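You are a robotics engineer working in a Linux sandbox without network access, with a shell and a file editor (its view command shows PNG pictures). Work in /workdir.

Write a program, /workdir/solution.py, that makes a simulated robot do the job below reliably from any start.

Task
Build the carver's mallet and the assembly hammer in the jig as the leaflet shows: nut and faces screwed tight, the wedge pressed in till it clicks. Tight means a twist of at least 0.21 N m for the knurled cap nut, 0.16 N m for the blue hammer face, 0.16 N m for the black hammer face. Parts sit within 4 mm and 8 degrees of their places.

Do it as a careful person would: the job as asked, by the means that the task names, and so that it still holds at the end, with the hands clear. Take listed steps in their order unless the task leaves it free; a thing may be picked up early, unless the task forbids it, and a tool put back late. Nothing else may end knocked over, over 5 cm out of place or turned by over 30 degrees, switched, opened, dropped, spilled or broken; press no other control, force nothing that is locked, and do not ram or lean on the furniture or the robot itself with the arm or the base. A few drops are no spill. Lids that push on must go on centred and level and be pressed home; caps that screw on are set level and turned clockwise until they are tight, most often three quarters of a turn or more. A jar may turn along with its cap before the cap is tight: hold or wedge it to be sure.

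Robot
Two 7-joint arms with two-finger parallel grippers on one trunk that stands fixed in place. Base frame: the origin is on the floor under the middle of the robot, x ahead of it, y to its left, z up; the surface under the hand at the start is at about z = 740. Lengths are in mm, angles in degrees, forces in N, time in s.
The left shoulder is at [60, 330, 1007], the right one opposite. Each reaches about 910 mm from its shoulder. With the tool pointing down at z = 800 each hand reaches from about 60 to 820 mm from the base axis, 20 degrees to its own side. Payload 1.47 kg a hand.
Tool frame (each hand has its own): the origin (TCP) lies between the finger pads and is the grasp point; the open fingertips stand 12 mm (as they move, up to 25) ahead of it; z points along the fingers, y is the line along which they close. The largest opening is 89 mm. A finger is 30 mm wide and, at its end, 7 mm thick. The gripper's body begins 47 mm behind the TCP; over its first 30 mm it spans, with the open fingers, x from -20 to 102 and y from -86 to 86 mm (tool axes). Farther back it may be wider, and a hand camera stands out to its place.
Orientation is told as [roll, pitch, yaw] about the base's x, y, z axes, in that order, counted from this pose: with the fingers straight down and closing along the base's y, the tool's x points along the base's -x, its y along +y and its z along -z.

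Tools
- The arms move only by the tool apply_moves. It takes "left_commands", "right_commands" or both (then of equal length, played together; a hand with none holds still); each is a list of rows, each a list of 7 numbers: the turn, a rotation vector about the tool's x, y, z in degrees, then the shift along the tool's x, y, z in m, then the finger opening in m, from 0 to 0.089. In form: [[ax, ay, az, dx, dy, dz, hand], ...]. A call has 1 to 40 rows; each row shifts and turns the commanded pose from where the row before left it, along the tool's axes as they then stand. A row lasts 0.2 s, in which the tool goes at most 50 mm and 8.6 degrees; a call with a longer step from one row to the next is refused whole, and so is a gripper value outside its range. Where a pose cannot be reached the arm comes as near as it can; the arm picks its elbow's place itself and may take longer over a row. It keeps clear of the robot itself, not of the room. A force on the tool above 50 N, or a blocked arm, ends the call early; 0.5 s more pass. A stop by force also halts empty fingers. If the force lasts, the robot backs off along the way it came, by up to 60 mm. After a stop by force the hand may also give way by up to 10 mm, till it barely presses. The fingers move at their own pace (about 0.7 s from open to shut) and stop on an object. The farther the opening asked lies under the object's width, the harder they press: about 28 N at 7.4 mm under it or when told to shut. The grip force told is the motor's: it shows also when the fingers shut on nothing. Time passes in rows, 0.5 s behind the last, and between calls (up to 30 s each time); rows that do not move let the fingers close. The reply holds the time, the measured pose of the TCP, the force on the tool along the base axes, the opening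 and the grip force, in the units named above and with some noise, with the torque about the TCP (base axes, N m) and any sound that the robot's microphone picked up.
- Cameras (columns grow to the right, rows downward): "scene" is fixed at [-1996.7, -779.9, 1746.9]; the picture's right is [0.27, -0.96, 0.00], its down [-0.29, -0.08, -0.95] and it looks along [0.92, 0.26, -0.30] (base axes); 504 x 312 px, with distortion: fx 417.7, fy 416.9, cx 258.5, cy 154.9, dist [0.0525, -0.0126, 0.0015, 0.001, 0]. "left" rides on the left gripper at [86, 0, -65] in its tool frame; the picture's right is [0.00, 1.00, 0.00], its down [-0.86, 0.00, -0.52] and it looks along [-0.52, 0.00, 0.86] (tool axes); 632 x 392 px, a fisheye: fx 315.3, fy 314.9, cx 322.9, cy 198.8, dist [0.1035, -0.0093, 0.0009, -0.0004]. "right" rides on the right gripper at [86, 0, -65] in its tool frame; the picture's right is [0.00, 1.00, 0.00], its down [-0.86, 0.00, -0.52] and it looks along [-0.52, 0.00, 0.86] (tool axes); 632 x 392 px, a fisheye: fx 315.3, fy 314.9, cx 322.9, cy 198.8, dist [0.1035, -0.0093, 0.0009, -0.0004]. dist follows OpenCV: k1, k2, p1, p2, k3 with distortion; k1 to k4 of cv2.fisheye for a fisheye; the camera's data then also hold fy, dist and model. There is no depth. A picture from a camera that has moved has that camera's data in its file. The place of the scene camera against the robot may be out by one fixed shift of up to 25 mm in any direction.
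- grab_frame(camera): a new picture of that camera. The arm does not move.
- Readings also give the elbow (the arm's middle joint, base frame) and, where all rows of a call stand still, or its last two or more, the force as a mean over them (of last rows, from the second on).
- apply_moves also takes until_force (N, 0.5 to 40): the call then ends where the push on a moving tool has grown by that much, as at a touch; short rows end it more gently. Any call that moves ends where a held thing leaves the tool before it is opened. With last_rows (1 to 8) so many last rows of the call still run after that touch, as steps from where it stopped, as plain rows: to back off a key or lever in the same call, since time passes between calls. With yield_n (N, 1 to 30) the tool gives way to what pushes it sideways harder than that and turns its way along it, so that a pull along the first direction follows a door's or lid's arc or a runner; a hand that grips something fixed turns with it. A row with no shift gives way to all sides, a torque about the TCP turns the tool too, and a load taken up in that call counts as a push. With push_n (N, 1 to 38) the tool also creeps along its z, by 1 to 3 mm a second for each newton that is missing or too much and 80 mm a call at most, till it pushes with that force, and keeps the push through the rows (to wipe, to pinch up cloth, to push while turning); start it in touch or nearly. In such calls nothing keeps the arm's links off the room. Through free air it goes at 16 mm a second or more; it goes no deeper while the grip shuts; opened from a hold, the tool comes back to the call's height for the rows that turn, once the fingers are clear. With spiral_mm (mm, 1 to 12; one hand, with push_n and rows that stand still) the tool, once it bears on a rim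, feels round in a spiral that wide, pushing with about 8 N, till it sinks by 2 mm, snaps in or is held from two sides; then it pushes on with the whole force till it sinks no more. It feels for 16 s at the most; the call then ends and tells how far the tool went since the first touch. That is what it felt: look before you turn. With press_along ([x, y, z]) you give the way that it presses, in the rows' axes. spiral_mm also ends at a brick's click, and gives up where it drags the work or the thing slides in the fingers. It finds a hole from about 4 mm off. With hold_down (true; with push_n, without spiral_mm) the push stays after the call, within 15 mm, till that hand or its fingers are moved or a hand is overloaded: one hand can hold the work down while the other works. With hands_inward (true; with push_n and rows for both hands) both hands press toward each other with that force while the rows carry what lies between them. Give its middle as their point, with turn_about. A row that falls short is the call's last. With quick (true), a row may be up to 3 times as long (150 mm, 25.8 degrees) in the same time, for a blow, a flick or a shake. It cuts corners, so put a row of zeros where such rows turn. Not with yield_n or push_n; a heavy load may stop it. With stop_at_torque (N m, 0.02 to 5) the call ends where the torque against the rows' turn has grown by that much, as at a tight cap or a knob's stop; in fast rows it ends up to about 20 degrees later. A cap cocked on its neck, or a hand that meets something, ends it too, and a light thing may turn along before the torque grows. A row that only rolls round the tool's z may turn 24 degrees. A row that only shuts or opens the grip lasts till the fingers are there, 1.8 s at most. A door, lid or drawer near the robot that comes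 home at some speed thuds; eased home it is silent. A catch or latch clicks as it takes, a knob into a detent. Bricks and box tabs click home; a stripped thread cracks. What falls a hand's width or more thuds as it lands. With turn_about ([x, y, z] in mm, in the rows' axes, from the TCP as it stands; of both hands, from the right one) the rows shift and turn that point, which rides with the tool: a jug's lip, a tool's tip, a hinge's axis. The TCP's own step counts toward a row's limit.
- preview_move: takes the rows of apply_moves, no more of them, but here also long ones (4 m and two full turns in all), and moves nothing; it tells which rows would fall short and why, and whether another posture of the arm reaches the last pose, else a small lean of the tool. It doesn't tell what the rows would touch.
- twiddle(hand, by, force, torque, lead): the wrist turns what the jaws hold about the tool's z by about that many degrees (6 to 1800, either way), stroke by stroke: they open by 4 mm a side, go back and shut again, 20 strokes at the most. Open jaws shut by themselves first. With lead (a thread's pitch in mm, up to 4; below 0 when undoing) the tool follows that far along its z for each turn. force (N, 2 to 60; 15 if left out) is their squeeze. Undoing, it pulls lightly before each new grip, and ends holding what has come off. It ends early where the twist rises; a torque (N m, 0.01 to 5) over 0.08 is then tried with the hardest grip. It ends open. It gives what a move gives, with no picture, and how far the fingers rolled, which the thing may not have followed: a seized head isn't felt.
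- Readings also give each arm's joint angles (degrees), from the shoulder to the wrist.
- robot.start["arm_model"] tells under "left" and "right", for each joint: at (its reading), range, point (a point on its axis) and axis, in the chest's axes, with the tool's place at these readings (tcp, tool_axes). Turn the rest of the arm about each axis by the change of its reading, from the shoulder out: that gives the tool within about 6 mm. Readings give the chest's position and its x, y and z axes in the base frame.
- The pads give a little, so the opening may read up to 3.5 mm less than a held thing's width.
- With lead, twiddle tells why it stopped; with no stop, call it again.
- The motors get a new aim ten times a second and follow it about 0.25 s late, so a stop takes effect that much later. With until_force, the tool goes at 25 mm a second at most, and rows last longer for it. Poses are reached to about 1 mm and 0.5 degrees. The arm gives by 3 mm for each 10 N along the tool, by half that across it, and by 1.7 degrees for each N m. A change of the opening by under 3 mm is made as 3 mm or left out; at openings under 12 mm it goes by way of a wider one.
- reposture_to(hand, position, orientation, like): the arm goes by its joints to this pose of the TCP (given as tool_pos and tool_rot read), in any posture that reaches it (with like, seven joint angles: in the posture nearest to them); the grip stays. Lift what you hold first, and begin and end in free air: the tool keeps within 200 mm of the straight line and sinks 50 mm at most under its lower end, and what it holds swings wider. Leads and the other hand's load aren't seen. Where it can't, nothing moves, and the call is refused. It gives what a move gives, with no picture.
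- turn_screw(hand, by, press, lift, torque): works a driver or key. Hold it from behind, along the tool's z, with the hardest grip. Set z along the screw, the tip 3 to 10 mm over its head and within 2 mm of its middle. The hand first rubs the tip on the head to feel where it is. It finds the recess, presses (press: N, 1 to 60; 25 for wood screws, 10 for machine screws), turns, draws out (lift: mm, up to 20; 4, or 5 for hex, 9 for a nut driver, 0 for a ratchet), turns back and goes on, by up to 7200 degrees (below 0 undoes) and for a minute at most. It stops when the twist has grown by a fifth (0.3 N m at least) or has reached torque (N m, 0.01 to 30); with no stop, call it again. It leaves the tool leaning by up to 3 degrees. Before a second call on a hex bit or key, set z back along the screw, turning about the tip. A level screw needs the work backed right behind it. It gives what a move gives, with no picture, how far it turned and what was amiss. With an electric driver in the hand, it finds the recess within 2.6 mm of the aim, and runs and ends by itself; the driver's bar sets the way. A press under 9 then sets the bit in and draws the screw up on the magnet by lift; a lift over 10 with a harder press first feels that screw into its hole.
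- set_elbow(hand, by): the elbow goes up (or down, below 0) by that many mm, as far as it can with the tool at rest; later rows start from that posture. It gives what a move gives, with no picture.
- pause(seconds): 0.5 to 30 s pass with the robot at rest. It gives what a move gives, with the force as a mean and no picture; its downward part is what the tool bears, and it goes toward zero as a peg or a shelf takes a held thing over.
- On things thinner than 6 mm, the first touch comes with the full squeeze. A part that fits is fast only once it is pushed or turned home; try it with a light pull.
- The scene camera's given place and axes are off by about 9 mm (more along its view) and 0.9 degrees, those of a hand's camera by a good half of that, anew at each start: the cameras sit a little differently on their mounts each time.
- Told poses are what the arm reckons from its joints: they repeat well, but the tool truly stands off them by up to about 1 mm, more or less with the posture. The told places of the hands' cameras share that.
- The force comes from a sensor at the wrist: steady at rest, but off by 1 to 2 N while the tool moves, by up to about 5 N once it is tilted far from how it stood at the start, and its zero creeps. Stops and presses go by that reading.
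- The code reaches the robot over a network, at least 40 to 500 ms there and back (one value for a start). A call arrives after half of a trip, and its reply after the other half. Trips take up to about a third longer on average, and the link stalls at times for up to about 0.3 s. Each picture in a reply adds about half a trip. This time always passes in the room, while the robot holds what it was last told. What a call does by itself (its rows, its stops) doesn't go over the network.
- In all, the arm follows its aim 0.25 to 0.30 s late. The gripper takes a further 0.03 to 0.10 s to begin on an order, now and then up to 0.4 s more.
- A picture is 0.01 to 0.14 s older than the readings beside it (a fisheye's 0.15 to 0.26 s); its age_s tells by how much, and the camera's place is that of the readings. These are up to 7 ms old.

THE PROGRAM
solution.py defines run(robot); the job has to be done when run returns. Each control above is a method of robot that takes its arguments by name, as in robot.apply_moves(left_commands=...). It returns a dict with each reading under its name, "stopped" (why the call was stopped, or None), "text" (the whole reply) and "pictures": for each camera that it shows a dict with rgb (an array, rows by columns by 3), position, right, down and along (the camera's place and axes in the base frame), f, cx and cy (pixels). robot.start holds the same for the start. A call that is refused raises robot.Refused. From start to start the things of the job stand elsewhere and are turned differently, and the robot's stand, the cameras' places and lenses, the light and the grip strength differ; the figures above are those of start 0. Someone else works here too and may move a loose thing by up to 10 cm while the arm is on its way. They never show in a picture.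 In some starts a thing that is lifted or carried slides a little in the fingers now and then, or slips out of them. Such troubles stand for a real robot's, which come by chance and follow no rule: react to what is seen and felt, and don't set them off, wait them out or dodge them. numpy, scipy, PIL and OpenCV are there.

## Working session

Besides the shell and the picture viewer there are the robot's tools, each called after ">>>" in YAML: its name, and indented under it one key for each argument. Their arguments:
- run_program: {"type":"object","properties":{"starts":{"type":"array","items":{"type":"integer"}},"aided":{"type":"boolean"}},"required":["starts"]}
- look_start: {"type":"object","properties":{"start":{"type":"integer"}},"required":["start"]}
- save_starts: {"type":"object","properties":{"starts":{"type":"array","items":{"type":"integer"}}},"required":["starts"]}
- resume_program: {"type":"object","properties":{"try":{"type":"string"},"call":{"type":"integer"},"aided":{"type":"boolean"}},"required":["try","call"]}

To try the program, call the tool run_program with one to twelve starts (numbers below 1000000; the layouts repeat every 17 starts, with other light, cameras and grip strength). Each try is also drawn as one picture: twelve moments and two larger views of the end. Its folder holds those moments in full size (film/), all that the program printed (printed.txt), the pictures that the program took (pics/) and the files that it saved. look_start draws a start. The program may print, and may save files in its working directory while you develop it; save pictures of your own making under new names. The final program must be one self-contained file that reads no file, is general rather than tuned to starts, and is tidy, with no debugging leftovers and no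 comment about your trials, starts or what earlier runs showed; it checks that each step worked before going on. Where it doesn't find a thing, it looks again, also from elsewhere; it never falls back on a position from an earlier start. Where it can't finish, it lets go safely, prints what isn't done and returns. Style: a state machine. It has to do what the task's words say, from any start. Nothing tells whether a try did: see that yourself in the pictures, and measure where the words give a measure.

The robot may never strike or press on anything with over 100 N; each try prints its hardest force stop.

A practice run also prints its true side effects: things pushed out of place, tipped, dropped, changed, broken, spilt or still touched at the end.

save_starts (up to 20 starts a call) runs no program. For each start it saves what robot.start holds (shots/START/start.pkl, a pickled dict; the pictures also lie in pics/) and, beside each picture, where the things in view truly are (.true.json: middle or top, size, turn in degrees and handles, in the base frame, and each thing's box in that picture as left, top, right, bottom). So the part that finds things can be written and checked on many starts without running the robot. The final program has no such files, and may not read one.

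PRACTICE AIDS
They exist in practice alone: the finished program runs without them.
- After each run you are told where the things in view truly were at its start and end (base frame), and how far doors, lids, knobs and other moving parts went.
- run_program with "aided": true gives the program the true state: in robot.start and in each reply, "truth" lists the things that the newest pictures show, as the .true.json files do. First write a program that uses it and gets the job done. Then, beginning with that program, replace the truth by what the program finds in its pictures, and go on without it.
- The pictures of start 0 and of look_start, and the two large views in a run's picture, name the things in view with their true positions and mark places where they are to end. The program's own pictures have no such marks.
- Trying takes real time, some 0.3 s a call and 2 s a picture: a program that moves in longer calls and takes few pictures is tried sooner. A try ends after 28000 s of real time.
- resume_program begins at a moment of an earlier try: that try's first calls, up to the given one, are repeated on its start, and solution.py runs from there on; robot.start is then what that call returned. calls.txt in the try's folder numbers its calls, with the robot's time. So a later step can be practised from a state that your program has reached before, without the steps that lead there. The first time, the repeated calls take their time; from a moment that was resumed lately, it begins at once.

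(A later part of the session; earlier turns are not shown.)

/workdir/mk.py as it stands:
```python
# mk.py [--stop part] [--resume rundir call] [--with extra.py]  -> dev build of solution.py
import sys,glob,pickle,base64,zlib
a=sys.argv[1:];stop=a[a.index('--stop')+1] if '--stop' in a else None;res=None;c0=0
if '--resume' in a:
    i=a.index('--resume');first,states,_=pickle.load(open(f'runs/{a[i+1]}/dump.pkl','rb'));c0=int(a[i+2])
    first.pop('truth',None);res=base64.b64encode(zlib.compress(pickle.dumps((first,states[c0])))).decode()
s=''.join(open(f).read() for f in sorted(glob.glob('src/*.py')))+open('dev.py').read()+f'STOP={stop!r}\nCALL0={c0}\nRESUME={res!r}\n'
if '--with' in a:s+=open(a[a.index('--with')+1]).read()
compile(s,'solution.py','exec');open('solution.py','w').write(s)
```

```bash
cd /workdir; ls runs | tail -3; grep -v '^== \(take\|bring\|insert\|let_go\|choose\)' runs/008_start4/log.txt | cut -c1-230 | sed -n '/calibrated left/p;/calibrated right/,$p' | head -70
```

```text
007_start45
008_start3
008_start4
   # calibrated left [569.59  -0.21 740.71] [ 0.05  0.09 -0.02] 0.909 [ 6.26  0.77 -6.11 -0.06 -0.53 -0.19  1.2   0.    0.64]
   # calibrated right [569.94   0.32 740.76] [-0.05  0.13  0.08] 0.906 [ 1.4  -0.57 -3.09  0.3   0.43  0.39  0.38  0.19 -0.46]
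== approach mallet handle left tilt 55 after call 48 cpu 10
49 76.5 repos r   [329.5, -520.2, 1100.3] F [-0.1, 0.2, 0.3] M [-0.03, -0.01, -0.01] o 88.8 0.1 
50 80.4 repos l   [502.8, 179.2, 841.5] F [0.1, 0.1, -0.1] M [-0.04, 0.02, 0.02] o 88.8 0.0 
51 81.6 apply l 1  [502.8, 179.4, 841.5] F [-0.1, 0.1, 0.0] M [-0.03, 0.0, 0.02] o 48.9 0.0 left joints allow a turn about the tool's z of: [50.0, -360.0]
52 pic left view 14
   # seen [-0.2  -0.14  0.  ] 0.905
53 84.7 apply l 12 {'until_force': 6} [503.7, 179.7, 786.5] F [-0.1, 0.2, -0.1] M [-0.04, -0.01, 0.02] o 48.9 0.1 left joints allow a turn about the tool's z of: [50.0, -360.0]
54 85.8 apply l 1  [503.7, 179.7, 786.6] F [-0.1, 0.0, 0.3] M [-0.04, -0.03, 0.02] o 27.6 26.6 left joints allow a turn about the tool's z of: [50.0, -360.0]
   # load [ 0.67 -0.22  0.42] [ 0.12  0.   -0.03]
55 87.0 apply l 3  [502.9, 179.6, 841.0] F [-0.1, 0.0, -0.7] M [-0.02, -0.02, 0.0] o 27.6 26.4 left joints allow a turn about the tool's z of: [50.0, -360.0]
56 91.0 repos l   [330.2, 519.8, 1100.1] F [-0.1, -0.1, -0.9] M [0.01, -0.03, 0.01] o 27.6 26.8 
57 93.5 repos l   [624.4, 84.6, 923.2] F [-0.8, 0.4, -0.3] M [0.02, -0.06, 0.03] o 27.6 26.2 
58 94.5 pause l   [623.9, 85.5, 923.2] F [-0.8, 0.4, -0.3] M [0.0, -0.06, 0.03] o 27.6 26.3 
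59 pic left view 15
   # in hand [ 0.31 -0.18  0.58] [-0.03 -0.44 -0.  ] 0.798
60 98.8 apply l 17 {'until_force': 5} [623.9, 85.8, 850.7] F [0.7, -0.1, 0.9] M [-0.01, -0.14, 0.03] o 27.2 26.3 left joints allow a turn about the tool's z of: [280.0, -120.0] stopped in row 17 (left hand): the force on the tool 
   # left to go [0.04 0.17 0.81]
61 99.8 apply l 1  [623.6, 85.6, 850.4] F [-0.9, 0.4, 0.5] M [0.02, -0.07, 0.02] o 37.2 0.1 left joints allow a turn about the tool's z of: [280.0, -120.0]
62 101.0 apply l 3  [634.9, 128.5, 882.3] F [-0.7, 0.4, 0.8] M [0.04, -0.08, 0.02] o 37.2 0.0 left joints allow a turn about the tool's z of: [280.0, -120.0]
63 102.0 pause l   [635.0, 128.6, 882.2] F [-0.7, 0.2, 0.8] M [0.05, -0.08, 0.01] o 37.2 0.0 
64 pic left view 16
== approach hammer handle right tilt 55 after call 64 cpu 11
65 104.5 repos l   [328.8, 519.9, 1100.4] F [-0.4, -0.3, -0.3] M [0.03, -0.07, 0.01] o 37.2 0.1 
66 108.5 repos r   [552.6, -185.1, 838.7] F [-0.4, 0.0, -1.0] M [0.0, 0.0, 0.01] o 88.8 0.1 
67 109.7 apply r 1  [552.6, -185.2, 838.8] F [-0.4, 0.0, -1.0] M [0.0, 0.0, 0.0] o 48.9 0.0 right joints allow a turn about the tool's z of: [360.0, -20.0]
68 pic right view 17
   # seen [0.29 0.23 0.  ] 0.854
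69 113.0 apply r 13 {'until_force': 6} [552.7, -184.8, 783.3] F [-0.3, 0.2, -0.8] M [-0.03, -0.01, 0.02] o 48.9 0.1 right joints allow a turn about the tool's z of: [360.0, -20.0]
70 114.3 apply r 1  [552.6, -184.8, 783.2] F [-0.3, 0.1, -0.8] M [-0.02, -0.02, 0.01] o 26.0 26.6 right joints allow a turn about the tool's z of: [360.0, -20.0]
   # load [ 0.11 -0.24 -0.53] [ 0.02  0.1  -0.03]
71 115.5 apply r 3  [552.5, -185.2, 838.8] F [-0.4, -0.1, -1.8] M [-0.01, -0.01, 0.0] o 26.0 25.8 right joints allow a turn about the tool's z of: [360.0, -20.0]
72 reposture_to REFUSED it found no way there; nothing moved
   # SETBACK reposture_to was refused: it found no way there; nothing moved
Traceback (most recent call last):
  File "solution.py", line 1572, in run
    try: job.run()
         ~~~~~~~^^
  File "solution.py", line 1360, in run
    state = state()
  File "solution.py", line 1564, in g
    try: return f()
                ~^^
  File "solution.py", line 1458, in bring
    arm.travel(bring.posture, self.bench.room(part))
    ~~~~~~~~~~^^^^^^^^^^^^^^^^^^^^^^^^^^^^^^^^^^^^^^
  File "solution.py", line 878, in travel
    reply = self.link.call("reposture_to", hand=self.hand, position=place(pose).tolist(),
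  File "solution.py", line 722, in call
    raise Setback(f"{control} was refused: {refusal}") from None
<run_path>.Setback: reposture_to was refused: it found no way there; nothing moved
```

```bash
cd /workdir && wc -l src/*.py dev.py mk.py && ls
```

```text
   98 src/00_base.py
  125 src/10_shape.py
  137 src/15_parts.py
  180 src/20_view.py
   98 src/30_kin.py
   67 src/40_room.py
  183 src/50_arm.py
  146 src/60_things.py
  152 src/65_find.py
  153 src/70_bench.py
  170 src/80_job.py
   65 dev.py
    9 mk.py
 1583 total
a5.py
a6.py
a7.py
a8.py
a9.py
ba0.pkl
ba0.py
cal0.pkl
cal1.pkl
cal5.pkl
cam.py
dev.py
ds.py
e1.py
e2.py
e3.py
e4.py
kin.py
layouts.pkl
layouts.py
mk.py
mock.py
mont.py
o0
o1
pics
runs
shots
solution.py
src
start0
sv.py
t.py
t1.py
t2.py
t3.py
t4.py
tab.py
tdet.py
tplan.py
v
xlib.py
```

```bash
cd /workdir && cat src/00_base.py src/10_shape.py src/15_parts.py
```

```text
"""Builds the carver's mallet and the assembly hammer in their jig.

Lengths are mm, angles degrees, forces N. A pose is a 4 x 4 matrix.
"""
import itertools
from dataclasses import dataclass
from functools import cache, cached_property

import cv2
import numpy as np
from scipy.sparse.csgraph import shortest_path
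from scipy.spatial.transform import Rotation

HANDS = ("left", "right")
X, Y, Z = np.eye(3)
CORNERS = np.array(list(itertools.product((-1, 1), repeat=3)))


# ---------------------------------------------------------------- geometry

def shift(x=0.0, y=0.0, z=0.0):
    pose = np.eye(4)
    pose[:3, 3] = x, y, z
    return pose


def turn(axis, angle=1.0):
    pose = np.eye(4)
    pose[:3, :3] = cv2.Rodrigues(np.radians(angle) * np.asarray(axis, float))[0]
    return pose


def nudge(step):
    """The pose of three shifts and a rotation vector."""
    pose = turn(step[3:6])
    pose[:3, 3] = step[:3]
    return pose


def rotvec(pose):
    return Rotation.from_matrix(pose[:3, :3]).as_rotvec(degrees=True)


def inverse(pose):
    out = np.eye(4)
    out[:3, :3] = pose[:3, :3].T
    out[:3, 3] = -pose[:3, 3] @ pose[:3, :3]
    return out


def carry(pose, points):
    return np.asarray(points) @ pose[:3, :3].T + pose[:3, 3]


def place(pose):
    return pose[:3, 3].copy()


def moved(pose, offset):
    return shift(*offset) @ pose


def length(vectors):
    return np.linalg.norm(vectors, axis=-1)


def unit(vectors):
    return vectors / np.maximum(length(vectors), 1e-9)[..., None]


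def dot(a, b):
    return np.sum(a * b, axis=-1)


def heading(vector):
    return np.degrees(np.arctan2(vector[1], vector[0]))


def angle_between(a, b):
    return np.degrees(np.arccos(np.clip(dot(unit(a), unit(b)), -1, 1)))


def blend(a, b, share):
    """The pose that lies this share of the straight way from a to b."""
    pose = a @ turn(rotvec(inverse(a) @ b), share)
    pose[:3, 3] += share * (place(b) - place(a))
    return pose


POINTING_DOWN = turn(Y, 180)


def read_pose(reply, hand):
    pose = shift(*reply[hand + "_tool_pos"])
    pose[:3, :3] = Rotation.from_euler("xyz", reply[hand + "_tool_rot"], degrees=True).as_matrix()
    return pose @ POINTING_DOWN


# ------------------------------------------------------------------ shapes

def oval(a, b, power, count):
    """Points and outward normals round a superellipse."""
    phi = np.arange(count) * 2 * np.pi / count
    way = np.stack([np.cos(phi), np.sin(phi)], axis=1)
    way /= (np.sum(abs(way) ** power, axis=1) ** (1 / power))[:, None]
    normal = unit(np.sign(way) * abs(way) ** (power - 1) / (a, b))
    return np.c_[way * (a, b), np.zeros(count)], np.c_[normal, np.zeros(count)]


class Shape:
    """A rigid thing: the edges that a camera sees of it and the room that it fills."""

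    RAY_STEPS = np.r_[1.5:12:1.5, 12:60:3, 60:140:5]

    def __init__(self, spacing=2.0):
        self.spacing = spacing
        self.edges = np.zeros((0, 13))
        self.skins = []
        self.solids = []
        self.hollows = []
        self.bulk = []

    def add_edge(self, points, tangents, normal_a, normal_b, rounding=0.0):
        columns = np.broadcast_arrays(points, tangents, normal_a, normal_b)
        self.edges = np.r_[self.edges, np.c_[np.hstack(columns), np.full(len(points), rounding)]]

    def add_line(self, start, end, normal_a=Z, normal_b=Z, rounding=0.0):
        start, way = np.asarray(start, float), np.subtract(end, start)
        count = max(2, int(length(way) / self.spacing))
        shares = (np.arange(count)[:, None] + 0.8) / (count + 0.6)
        self.add_edge(start + shares * way, unit(way), normal_a, normal_b, rounding)

    def add_rim(self, centre, a, b, facing, side, power=2, rounding=0.0):
        """An oval edge. Facing: 1 up, -1 down, 0 painted on a wall. Side: 1 outer, -1 bore, 0 painted on a face."""
        points, out = oval(a, b, power, max(16, int(np.pi * (a + b) / self.spacing)))
        flat, wall = facing * Z, side * out
        self.add_edge(points + centre, np.cross(Z, out), flat if facing else wall, wall if side else flat, rounding)

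    def add_loft(self, sections, power=2, pose=np.eye(4), hollow=False):
        """A body through oval sections (z, half width in x, half width in y)."""
        z, a, b = np.array(sections, float).T
        back = inverse(pose)

        def depth(points):
            p = carry(back, points)
            half_x, half_y = np.interp(p[..., 2], z, a), np.interp(p[..., 2], z, b)
            x, y = abs(p[..., 0]) + 1e-6, abs(p[..., 1]) + 1e-6
            share = ((x / half_x) ** power + (y / half_y) ** power) ** (1 / power)
            return np.minimum(np.hypot(x, y) * (1 / share - 1), np.minimum(p[..., 2] - z[0], z[-1] - p[..., 2]))

        (self.hollows if hollow else self.solids).append(depth)
        if not hollow:
            half = max(a), max(b), (z[-1] - z[0]) / 2
            self.bulk.append((pose @ shift(z=z[0] + half[2]), half, min(half[:2])))
            levels = np.linspace(z[0] + 1, z[-1] - 1, max(2, int((z[-1] - z[0]) / self.spacing)))
            grid = np.array([oval(np.interp(h, z, a), np.interp(h, z, b), power, 48)[0] + h * Z for h in levels])
            grid = carry(pose, grid)
            around = np.roll(grid, -1, axis=1) - np.roll(grid, 1, axis=1)
            self.skins.append((grid, unit(np.cross(around, np.gradient(grid, axis=0)))))

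    def add_turned(self, profile, pose=np.eye(4), hollow=False):
        self.add_loft([(z, radius, radius) for z, radius in profile], 2, pose, hollow)

    def add_box(self, low, high, rounding=0.0, edges=True):
        middle, half = np.add(low, high) / 2, np.subtract(high, low) / 2
        self.solids.append(lambda points: np.min(half - abs(points - middle), axis=-1))
        self.bulk.append((shift(*middle), half, 0.0))
        if edges:
            for (along, u, v), s, t in itertools.product(((X, Y, Z), (Y, Z, X), (Z, X, Y)), (-1, 1), (-1, 1)):
                centre = middle + (s * u + t * v) * half
                self.add_line(centre - along * half, centre + along * half, s * u, t * v, rounding)

    def depth(self, points):
        """About how far the points lie inside the thing; below zero outside."""
        inside = np.max([solid(points) for solid in self.solids], axis=0)
        for hollow in self.hollows:
            inside = np.minimum(inside, -hollow(points))
        return inside

    def hides(self, points, eye, margin):
        rays = points[:, None] + unit(eye - points)[:, None] * self.RAY_STEPS[:, None]
        return np.max(self.depth(rays), axis=1) > -margin

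    def corners(self):
        return np.concatenate([carry(centre, CORNERS * half) for centre, half, _ in self.bulk])

    def screens(self, points, eye):
        """Which of the points, however far off, lie behind the thing."""
        corners, rays = self.corners(), points - eye + 1e-9
        crossings = np.sort([(corners.min(axis=0) - 1 - eye) / rays, (corners.max(axis=0) + 1 - eye) / rays], axis=0)
        enter = np.maximum(crossings[0].max(axis=1), 0)
        leave = np.minimum(crossings[1].min(axis=1), 1 - 2 / length(rays))
        behind = enter < leave
        samples = eye + rays[behind] * np.linspace(enter[behind], leave[behind], 24)[..., None]
        behind[behind] = np.max(self.depth(samples), axis=0) > -0.5
        return behind

    def outline(self, eye):
        """Points, tangents and weights of the edges that are seen from there."""
        points, tangents, normal_a, normal_b, rounding = np.hsplit(self.edges, [3, 6, 9, 12])
        sight = unit(eye - points)
        front_a, front_b = dot(normal_a, sight), dot(normal_b, sight)
        painted = dot(normal_a, normal_b) > 0.99
        crease = (front_a > 0) & (front_b > 0)
        corner = normal_a + normal_b
        grazing = unit(np.cross(tangents, sight))
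        grazing *= np.sign(dot(grazing, corner))[:, None]
        points = points + rounding * (np.where(crease[:, None], unit(corner), grazing) - corner)
        seen = np.maximum(front_a, front_b) > np.where(painted, 0.25, 0.0)
        found = [(points[seen], tangents[seen], np.where(crease & ~painted, 0.3, 1.0)[seen])]
        for grid, normals in self.skins:
            front = dot(normals, eye - grid)
            i, j = np.nonzero(front * np.roll(front, -1, axis=1) < 0)
            k = (j + 1) % grid.shape[1]
            share = (front[i, j] / (front[i, j] - front[i, k]))[:, None]
            limb = grid[i, j] * (1 - share) + grid[i, k] * share
            normal = normals[i, j] * (1 - share) + normals[i, k] * share
            found.append((limb, unit(np.cross(normal, eye - limb)), np.ones(len(limb))))
        points, tangents, weights = (np.concatenate(column) for column in zip(*found))
        seen = ~self.hides(points, eye, -0.35 - 1.5 * np.clip(self.depth(points), 0, 1.2))
        return points[seen], tangents[seen], weights[seen]


# ------------------------------------------------------------------- parts
# A part's z is its axis in the assembly and starts at the side that goes on first.
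# Oval parts are wide along y. The jig's x points away from the robot.

PLATE_TOP, SOCKET_TOP = 10.3, 52.3
MALLET_SOCKET, HAMMER_SOCKET = (50.0, 70.3), (-45.8, -70.2)
MALLET_SHOULDER, SPINDLE_END, MALLET_END = 118.0, 222.0, 235.0
HAMMER_SHOULDER, HAMMER_END = 180.5, 237.0
HEAD_AXIS, HEAD_END, STUD_END = 22.0, 45.0, 54.0
BLADE = 19.0


def jig_shape():
    shape = Shape(3.0)
    shape.add_box((-100.3, -115.3, 0), (100.3, 115.3, PLATE_TOP), 0.3)
    shape.edges = shape.edges[shape.edges[:, 2] > PLATE_TOP - 0.01]
    for x, y in itertools.product((-91.7, 91.7), (-106.6, 106.6)):
        shape.add_rim((x, y, PLATE_TOP + 0.3), 4.2, 4.2, 1, 0)
    card = PLATE_TOP + 0.8
    for x in (-80.5, -20.0):
        shape.add_line((x, 101.4, card), (x, -29.2, card))
    for y in (101.4, 60.5, 42.6, 32.2, 14.4, 4.2, -29.2):
        shape.add_line((-73, y, card), (-27, y, card))
    for (x, y), a, b, power in ((MALLET_SOCKET, 16.7, 16.7, 2), (HAMMER_SOCKET, 12.3, 16.8, 2.9)):
        shape.add_turned([(PLATE_TOP, 31.6), (SOCKET_TOP, 31.6)], shift(x, y))
        shape.add_loft([(PLATE_TOP, a, b), (SOCKET_TOP + 5, a, b)], power, shift(x, y), hollow=True)
        shape.add_rim((x, y, SOCKET_TOP), 31.6, 31.6, 1, 1)
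        shape.add_rim((x, y, SOCKET_TOP), a, b, 1, 0, power)
    return shape


def mallet_handle_shape():
    shape = Shape(2.5)
    shape.add_turned([(0, 13.5), (3, 15.9), (40, 16.1), (60, 15.6), (85, 13.5), (102, 13.3), (115, 15.9),
                      (MALLET_SHOULDER, 15.9)])
    shape.add_turned([(MALLET_SHOULDER, 9), (217.6, 9), (SPINDLE_END, 4.5)])
    shape.add_turned([(SPINDLE_END, 3.3), (MALLET_END, 3.3)])
    shape.add_rim(0 * Z, 15.9, 15.9, -1, 1, rounding=4.0)
    shape.add_rim(MALLET_SHOULDER * Z, 15.9, 15.9, 1, 1)
    shape.add_rim(217.6 * Z, 9, 9, 1, 1)
    shape.add_rim(MALLET_END * Z, 3.3, 3.3, 1, 1)
    return shape


def hammer_handle_shape():
    shape = Shape(2.5)
    shape.add_loft([(0, 11.7, 16.1), (45, 11.7, 16.1), (90, 10.2, 14.5), (130, 9.3, 12), (155, 9.3, 12.2),
                    (175, 11.7, 15.6), (HAMMER_SHOULDER, 11.7, 15.6)], 2.8)
    shape.add_loft([(HAMMER_SHOULDER, 8.6, 11.9), (HAMMER_END, 8.6, 11.9)], 2.8)
    shape.add_rim(0 * Z, 11.7, 16.1, -1, 1, 2.8, 3.4)
    shape.add_rim(HAMMER_SHOULDER * Z, 11.7, 15.6, 1, 1, 2.8)
    shape.add_rim(HAMMER_END * Z, 8.6, 11.9, 1, 1, 2.8, 2.5)
    return shape


def ring_shape(height, top, bottom, bore=(9.6, 9.6), power=2, rounding=0.0):
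    shape = Shape(1.8)
    shape.add_loft([(0, *bottom), (height, *top)], power)
    shape.add_loft([(-5, *bore), (height + 5, *bore)], power, hollow=True)
    for z, facing, outer in ((0, -1, bottom), (height, 1, top)):
        shape.add_rim(z * Z, *outer, facing, 1, power, rounding)
        shape.add_rim(z * Z, *bore, facing, -1, power, rounding)
    return shape


def nut_shape():
    shape = Shape(1.5)
    shape.add_turned([(0, 15.8), (13.4, 15.8), (16.2, 14), (18.4, 8), (19.8, 1)])
    shape.add_rim(0 * Z, 15.8, 15.8, -1, 1)
    shape.add_rim(13.4 * Z, 15.8, 15.8, 1, 0)
    return shape


def face_shape():
    shape = Shape()
    shape.add_turned([(0, 22.9), (21.5, 22.9), (24, 20.5)])
    shape.add_rim(0 * Z, 22.9, 22.9, -1, 1, rounding=0.6)
    shape.add_rim(24 * Z, 22.9, 22.9, 1, 1, rounding=4.0)
    return shape


def wedge_shape():
    shape = Shape(1.2)
    shape.add_box((-6.9, -15.9, BLADE), (6.9, 15.9, 33), 1.4)
    shape.add_box((-0.5, -9.6, 0), (0.5, 9.6, BLADE + 4))
    return shape


def head_shape():
    shape = Shape()
    barrel = [(-HEAD_END, 22.8), (-22, 25), (0, 25.3), (22, 25), (HEAD_END, 22.8)]
    for end in (-1, 1):
        shape.add_rim(end * HEAD_END * Z, 22.8, 22.8, end, 1, rounding=3.0)
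        shape.add_rim(end * STUD_END * Z, 3.1, 3.1, end, 1)
        shape.add_rim(end * 32.9 * Z, 23.8, 23.8, 0, 1)
        shape.add_rim(end * 40.2 * Z, 23.2, 23.2, 0, 1)
    lying = shift(z=HEAD_AXIS) @ turn(X, 90)
    shape.edges[:, :12] = (shape.edges[:, :12].reshape(-1, 4, 3) @ lying[:3, :3].T).reshape(-1, 12)
    shape.edges[:, 2] = np.clip(shape.edges[:, 2] + HEAD_AXIS, 0, 2 * HEAD_AXIS)
    shape.add_turned(barrel, lying)
    shape.add_turned([(-STUD_END, 3.1), (STUD_END, 3.1)], lying)
    shape.hollows.append(lambda points: abs(points[..., 2] - HEAD_AXIS) - HEAD_AXIS)
    skin = shape.skins[0][0]
    skin[..., 2] = np.clip(skin[..., 2], 0, 2 * HEAD_AXIS)
    for z, facing in ((0, -1), (2 * HEAD_AXIS, 1)):
        shape.add_rim(z * Z, 9.0, 12.4, facing, 0, 2.9)
    return shape


def block_shape():
    shape = Shape(3.0)
    shape.add_box((-25, -30, 0), (25, 30, 25), 0.5)
    for x in (-3, 3):
        shape.add_line((x, -30, 25), (x, 30, 25))
    return shape


def leaflet_shape():
    """A board that leans back over its prop, from the middle of its lower edge."""
    shape = Shape(8.0)
    leaning = shift(z=4.5) @ turn(Y, 30)
    shape.add_box((0, -212, 0), (60, 212, 3), edges=False)
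    shape.bulk.append((leaning @ shift(50, 0, 152), np.array([50, 214, 154]), 0.0))
    for start, end in (((0, -212, 0), (0, 212, 0)), ((0, -212, 0), (0, -212, 280)), ((0, 212, 0), (0, 212, 280))):
        shape.add_line(carry(leaning, start), carry(leaning, end))
    return shape


def rest_shape():
    """The wooden rest under a handle, from the table under the handle's butt, along x."""
    shape = Shape()
    shape.add_box((10, -27, 0), (205, 27, 10), edges=False)
    for start, end in ((18, 36), (173, 200)):
        shape.add_box((start, -26, 0), (end, 26, 28), edges=False)
    return shape
```

```bash
cd /workdir && cat src/30_kin.py src/40_room.py src/50_arm.py
```

```text
# -------------------------------------------------------------- kinematics

def spins(axis, angles):
    """Rotation matrices about one axis for many angles in radians."""
    cross = np.cross(np.eye(3), axis)
    angles = np.asarray(angles)[..., None, None]
    return np.eye(3) + np.sin(angles) * cross + (1 - np.cos(angles)) * cross @ cross


def apply(matrices, vectors):
    return (matrices @ vectors[..., None])[..., 0]


class Chain:
    """An arm whose joints turn about z and y by turns when it stands upright."""

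    AXES = (Z, Y, Z, Y, Z, Y, Z)
    COMFORT = np.array([(-130, 130), (-70, 95), (-110, 110), (34, 152), (-168, 168), (-75, 135), (-168, 168)])

    def __init__(self, start, hand):
        model = start["arm_model"][hand]
        pose = shift(*start["chest position"])
        pose[:3, :3] = np.transpose(start["chest axes"])
        points, signs = [], []
        for point, axis, angle, upright in zip(model["point"], model["axis"], model["at"], self.AXES):
            points.append(carry(pose, point))
            signs.append(np.sign(pose[:3, :3] @ axis @ upright))
            pose = pose @ shift(*point) @ turn(unit(np.array(axis)), -angle) @ inverse(shift(*point))
        self.signs = np.array(signs)
        self.shoulder = points[1]
        self.upper, self.fore = points[3] - points[1], points[5] - points[3]
        self.hand = carry(pose, model["tcp"]) - points[5]
        self.tool_axes = Rotation.from_matrix(pose[:3, :3] @ np.transpose(model["tool_axes"])).as_matrix()
        limits = np.array(model["range"])
        self.low = np.maximum(limits[:, 0] + 5, self.COMFORT[:, 0])
        self.high = np.minimum(limits[:, 1] - 5, self.COMFORT[:, 1])

    def forward(self, postures):
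        """Tool poses, elbows and wrists for rows of joint angles."""
        angles = np.radians(np.atleast_2d(postures) * self.signs)
        turns = list(itertools.accumulate((spins(a, q) for a, q in zip(self.AXES, angles.T)), np.matmul))
        elbows = self.shoulder + turns[2] @ self.upper
        wrists = elbows + turns[3] @ self.fore
        tools = np.tile(np.eye(4), (len(angles), 1, 1))
        tools[:, :3, :3], tools[:, :3, 3] = turns[6] @ self.tool_axes, wrists + turns[5] @ self.hand
        return tools, elbows, wrists

    def postures(self, tool):
        """All rows of joint angles that give this pose, for a sweep of the last joint."""
        q7 = np.radians(np.tile(np.arange(self.low[6], self.high[6], 2.0), 2))
        branch = np.repeat((-1, 1), len(q7) // 2)
        hand = tool[:3, :3] @ self.tool_axes.T @ spins(Z, -q7)
        span = place(tool) - hand @ self.hand - self.shoulder
        upper, fore = length(self.upper), length(self.fore)
        straight = np.arctan2(self.upper[0], self.upper[2]) - np.arctan2(self.fore[0], self.fore[2])
        with np.errstate(invalid="ignore"):
            q4 = straight + np.arccos((dot(span, span) - upper ** 2 - fore ** 2) / (2 * upper * fore))
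            in_fore = spins(Y, -q4) @ self.upper + self.fore
            in_hand = apply(hand.transpose(0, 2, 1), span)
            q6 = branch * np.arccos(in_fore[:, 2] / np.hypot(in_hand[:, 0], in_hand[:, 2]))
        q6 -= np.arctan2(in_hand[:, 0], in_hand[:, 2])
        bent = apply(spins(Y, q6), in_hand)
        q5 = np.arctan2(0, in_fore[:, 0]) - np.arctan2(bent[:, 1], bent[:, 0])
        arm = hand @ spins(Y, -q6) @ spins(Z, -q5) @ spins(Y, -q4)
        q1, q3 = np.arctan2(arm[:, 1, 2], arm[:, 0, 2]), np.arctan2(arm[:, 2, 1], -arm[:, 2, 0])
        q2 = np.arccos(np.clip(arm[:, 2, 2], -1, 1))
        angles = np.r_[np.c_[q1, q2, q3, q4, q5, q6, q7], np.c_[q1 + np.pi, -q2, q3 + np.pi, q4, q5, q6, q7]]
        angles = (np.degrees(angles[np.isfinite(angles).all(axis=1)]) * self.signs + 180) % 360 - 180
        return angles[np.all((angles >= self.low) & (angles <= self.high), axis=1)]

    def strain(self, postures):
        """How awkward postures are: the elbow swung out, or a joint near its end."""
        room = np.minimum(postures - self.low, self.high - postures)
        return (postures[..., 2] / 45) ** 2 + (postures[..., 4] / 140) ** 2 + np.sum(np.exp(-room / 10), axis=-1)

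    def nearest(self, tool, like, within=40):
        """The posture for this pose that a short straight move from another leads to, or None."""
        postures = self.postures(tool)
        if len(postures):
            best = postures[np.argmin(length(postures - like))]
            if np.max(abs(best - like)) < within:
                return best
        return None

    def easiest(self, tool, count=3):
        """A few clearly different postures for this pose, the least strained first."""
        postures, found = self.postures(tool), []
        while len(postures) and len(found) < count:
            found.append(postures[np.argmin(self.strain(postures))])
            postures = postures[np.max(abs(postures - found[-1]), axis=1) > 25]
        return found


def aimed(yaw, tilt):
    """A tool that leans from straight down towards a heading, with its camera on that side."""
    return turn(Z, yaw) @ turn(Y, -tilt) @ turn(X, 180)


# --------------------------------------------------------------- clearance
# The robot is a cloud of balls (x, y, z, radius), the room a set of boxes with rounded corners.

BODY_BALLS = np.array([
    (0, -30, -67, 24), (0, 0, -69, 24), (0, 30, -67, 24), (0, -22, -95, 32), (0, 22, -95, 32),
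    (0, -14, -130, 39), (0, 14, -130, 39), (0, 0, -170, 43), (0, 0, -210, 46), (0, 0, -255, 50),
    (0, 44, -165, 15), (-44, 0, -98, 28), (92, 0, -78, 23), (70, 0, -98, 12), (50, 0, -112, 12)], float)


def hand_balls(opening):
    """The fingers, the gripper's body, its camera and the wrist, in the tool's frame."""
    finger = np.array([(-11, 3.5, -4, 4), (0, 3.5, -4, 4), (11, 3.5, -4, 4), (-10, 5, -14, 5), (10, 5, -14, 5),
                       (-9, 6, -27, 7), (9, 6, -27, 7), (-6, 9, -43, 11), (6, 9, -43, 11),
                       (0, 16, -58, 15), (0, 30, -75, 13)]) + (0, opening / 2, fingertip(opening), 0)
    return np.r_[finger, finger * (1, -1, 1, 1), BODY_BALLS]


def carry_balls(poses, balls):
    """The balls as they lie in each of the poses."""
    poses = np.reshape(poses, (-1, 4, 4))
    centres = balls[:, :3] @ poses[:, :3, :3].transpose(0, 2, 1) + poses[:, None, :3, 3]
    return np.dstack([centres, np.tile(balls[:, 3], (len(poses), 1))])


def link_balls(starts, ends, radius, count):
    shares = np.linspace(0, 1, count)[:, None]
    centres = starts[:, None] * (1 - shares) + ends[:, None] * shares
    return np.dstack([centres, np.full(centres.shape[:2], radius)])


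def shape_balls(shape, pose):
    """Balls that roughly cover a carried thing."""
    balls = []
    for centre, half, _ in shape.bulk:
        radius = min(half)
        steps = [np.linspace(radius - h, h - radius, int(np.ceil(h / max(radius, 12))) + (h > radius)) for h in half]
        balls += [(*carry(pose @ centre, point), radius) for point in itertools.product(*steps)]
    return np.array(balls)


class Room:
    """The table and the (shape, pose) things on it."""

    def __init__(self, table, things):
        self.table = table
        bulk = [(inverse(pose @ centre), half, rounding)
                for shape, pose in things for centre, half, rounding in shape.bulk]
        self.backs, self.halves, self.roundings = (np.array(column) for column in zip(*bulk))

    def gaps(self, balls):
        """How far each ball is from the nearest thing."""
        local = np.tensordot(balls[..., :3], self.backs[:, :3, :3], (-1, -1)) + self.backs[:, :3, 3]
        x, y, z = np.moveaxis(abs(local) - self.halves, -1, 0)

        def beyond(a, b):
            return np.hypot(np.maximum(a, 0), np.maximum(b, 0)) + np.minimum(np.maximum(a, b), 0)

        sideways = beyond(x + self.roundings, y + self.roundings) - self.roundings
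        return np.min(beyond(sideways, z), axis=-1) - balls[..., 3]

    def heights(self, balls):
        return balls[..., 2] - balls[..., 3] - self.table

    def clearance(self, balls):
        return np.min(np.minimum(self.gaps(balls), self.heights(balls)), axis=-1)


# -------------------------------------------------------------------- arms

class Setback(Exception):
    """A step did not work out; the job looks at what there is and goes on from there."""


class Link:
    """The robot and its newest readings."""

    def __init__(self, robot):
        self.robot, self.reply = robot, robot.start

    def call(self, control, **arguments):
        try:
            self.reply = getattr(self.robot, control)(**arguments)
        except self.robot.Refused as refusal:
            raise Setback(f"{control} was refused: {refusal}") from None
        return self.reply


class Arm:
    """One arm with its gripper and camera. Its poses are freed of the arm's own small offset."""

    WIDE_OPEN = 88.0
    TRAVEL_MARGIN = 22.0

    def __init__(self, link, hand):
        self.link, self.hand = link, hand
        self.side = 1 if hand == "left" else -1
        self.chain = Chain(link.reply, hand)
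        self.camera = Camera(link.reply["pictures"][hand], read_pose(link.reply, hand))
        self.home = self.chain.easiest(shift(330, 520 * self.side, 1100) @ aimed(35 * self.side, 0))[0]
        self.offset = np.zeros(3)
        self.asked = self.WIDE_OPEN
        self.other = None
        self.load = None
        self.load_pose = None

    def reading(self, name):
        return np.array(self.link.reply[f"{self.hand}_{name}"], float)

    @property
    def pose(self):
        return moved(read_pose(self.link.reply, self.hand), -self.offset)

    @property
    def posture(self):
        return self.reading("joint angles")

    @property
    def opening(self):
        return float(self.reading("opening"))

    def look(self, opening=None):
        """A view once the arm has settled, with the fingers opened so far."""
        if opening is None:
            self.link.call("pause", seconds=0.5)
        else:
            self.grip(opening)
        picture = self.link.robot.grab_frame(camera=self.hand)["pictures"][self.hand]
        return View(self.camera, picture["rgb"], self.pose, self.opening)

    # ---- straight moves

    def play(self, steps, **options):
        """Sends steps of the tool as rows; returns the reply of the last call."""
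        rows = [[*rotvec(step).tolist(), *(place(step) / 1000).tolist(), self.asked / 1000] for step in steps]
        for first in range(0, len(rows), 40):
            reply = self.link.call("apply_moves", **{self.hand + "_commands": rows[first:first + 40]}, **options)
            if reply["stopped"]:
                break
        return reply

    def glide(self, *goals, speed=120.0, **options):
        """Goes straight through the poses."""
        poses = [self.pose]
        for goal in goals:
            start = poses[-1]
            way = inverse(start) @ goal
            count = int(max(length(place(way)) / (0.2 * speed), length(rotvec(way)) / 7)) + 1
            poses += [blend(start, goal, (k + 1) / count) for k in range(count)]
        return self.play([inverse(a) @ b for a, b in itertools.pairwise(poses)], **options)

    def grip(self, opening):
        self.asked = float(np.clip(opening, 0, self.WIDE_OPEN))
        return self.play([np.eye(4)])

    # ---- planning

    def arm_balls(self, postures):
        tools, elbows, wrists = self.chain.forward(postures)
        flanges = tools[:, :3, 3] - 215 * tools[:, :3, 2]
        return np.hstack([link_balls(flanges, wrists, 50, 3), link_balls(wrists, elbows, 66, 8),
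                          link_balls(elbows, 0 * elbows + self.chain.shoulder, 70, 4)])

    def balls(self, postures):
        hand = hand_balls(self.opening)
        if self.load:
            hand = np.r_[hand, shape_balls(self.load.shape, self.load_pose)]
        return np.hstack([carry_balls(self.chain.forward(postures)[0], hand), self.arm_balls(postures)])

    def route(self, poses, opening, room):
        """The cost and the postures of straight moves through the poses, or None if they are blocked."""
        hand = carry_balls(poses, hand_balls(opening))
        gap = np.min(room.gaps(hand))
        if gap < 1.0 or np.min(room.heights(hand)) < 0:
            return None
        for last in self.chain.easiest(poses[-1]):
            postures = [last]
            for pose in poses[-2::-1]:
                postures.insert(0, self.chain.nearest(pose, postures[0]))
                if postures[0] is None:
                    break
            else:
                postures = np.array(postures)
                if np.min(room.clearance(self.arm_balls(postures))) > 10:
                    return np.max(self.chain.strain(postures)) + 2 * np.exp(-gap / 5), postures
        return None

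    def hop_is_clear(self, start, end, room, margins):
        """Whether the straight way between two postures keeps the margins asked for at its ends."""
        shares = np.linspace(0, 1, int(length(end - start) / 3) + 2)
        postures = start + shares[:, None] * (end - start)
        track = self.chain.forward(postures)[0][:, :3, 3]
        astray = length(track - track[0] - shares[:, None] * (track[-1] - track[0]))
        if np.max(astray) > 170 or np.min(track[:, 2]) < np.min(track[[0, -1], 2]) - 35:
            return False
        balls = self.balls(postures)
        needed = np.minimum(margins[0] + 0.2 * length(track - track[0]), margins[1] + 0.2 * length(track - track[-1]))
        if np.any(room.clearance(balls) < np.minimum(needed, self.TRAVEL_MARGIN)):
            return False
        theirs = self.other.balls(self.other.posture)[0]
        apart = np.min(length(balls[:, :, None, :3] - theirs[:, :3]) - balls[:, :, None, 3] - theirs[:, 3], axis=(1, 2))
        return np.min(apart) > min(self.TRAVEL_MARGIN, apart[0] - 3, apart[-1] - 3)

    def way_to(self, goal, room):
        """Postures that lead to the goal by clear hops."""
        ends = np.array([self.posture, goal])
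        margins = room.clearance(self.balls(ends)) - 3
        stops = [*ends, self.home]
        for posture, pose in zip(ends, self.chain.forward(ends)[0]):
            for back, rise in ((60, 0), (140, 0), (0, 80), (60, 160), (60, room.table + 350 - pose[2, 3])):
                stops.append(self.chain.nearest(moved(pose @ shift(z=-back), rise * Z), posture, 90))
        random = np.random.default_rng(0)
        stops = [stop for stop in stops if stop is not None]
        for extra in (0, 20, 50):
            scattered = random.dirichlet([0.3] * len(stops), extra) @ stops + random.normal(0, 20, (extra, 7))
            nodes = np.r_[stops, np.clip(scattered, self.chain.low, self.chain.high)]
            needed = np.r_[margins, np.full(len(nodes) - 2, self.TRAVEL_MARGIN)]
            free = room.clearance(self.balls(nodes)) > needed
            nodes, needed = nodes[free], needed[free]
            times = 60 + np.max(abs(nodes[:, None] - nodes), axis=-1)
            while True:
                after = shortest_path(times, indices=1, return_predecessors=True)[1]
                if after[0] < 0:
                    break
                way, at = [], 0
                while at != 1 and self.hop_is_clear(nodes[at], nodes[after[at]], room, needed[[at, after[at]]]):
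                    at = after[at]
                    way.append(nodes[at])
                if at == 1:
                    return way
                times[at, after[at]] = times[after[at], at] = np.inf
        raise Setback(f"the {self.hand} arm finds no clear way")

    def travel(self, goal, room):
        """Goes by the joints to a posture."""
        if np.max(abs(goal - self.posture)) < 15 and np.allclose(self.chain.forward(goal)[0][0], self.pose, atol=2):
            return
        for posture in self.way_to(goal, room):
            pose = moved(self.chain.forward(posture)[0][0], self.offset) @ POINTING_DOWN
            angles = Rotation.from_matrix(pose[:3, :3]).as_euler("xyz", degrees=True)
            reply = self.link.call("reposture_to", hand=self.hand, position=place(pose).tolist(),
                                   orientation=angles.tolist(), like=posture.tolist())
            if reply["stopped"]:
                raise Setback(f"the {self.hand} arm was stopped on its way: {reply['stopped']}")

    def facing(self, point, distance, yaw, tilt):
        """The pose of the tool in which its camera looks at a point."""
        pose = aimed(yaw, tilt)
        return moved(pose, point - carry(pose @ self.camera.mount, distance * Z))
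```

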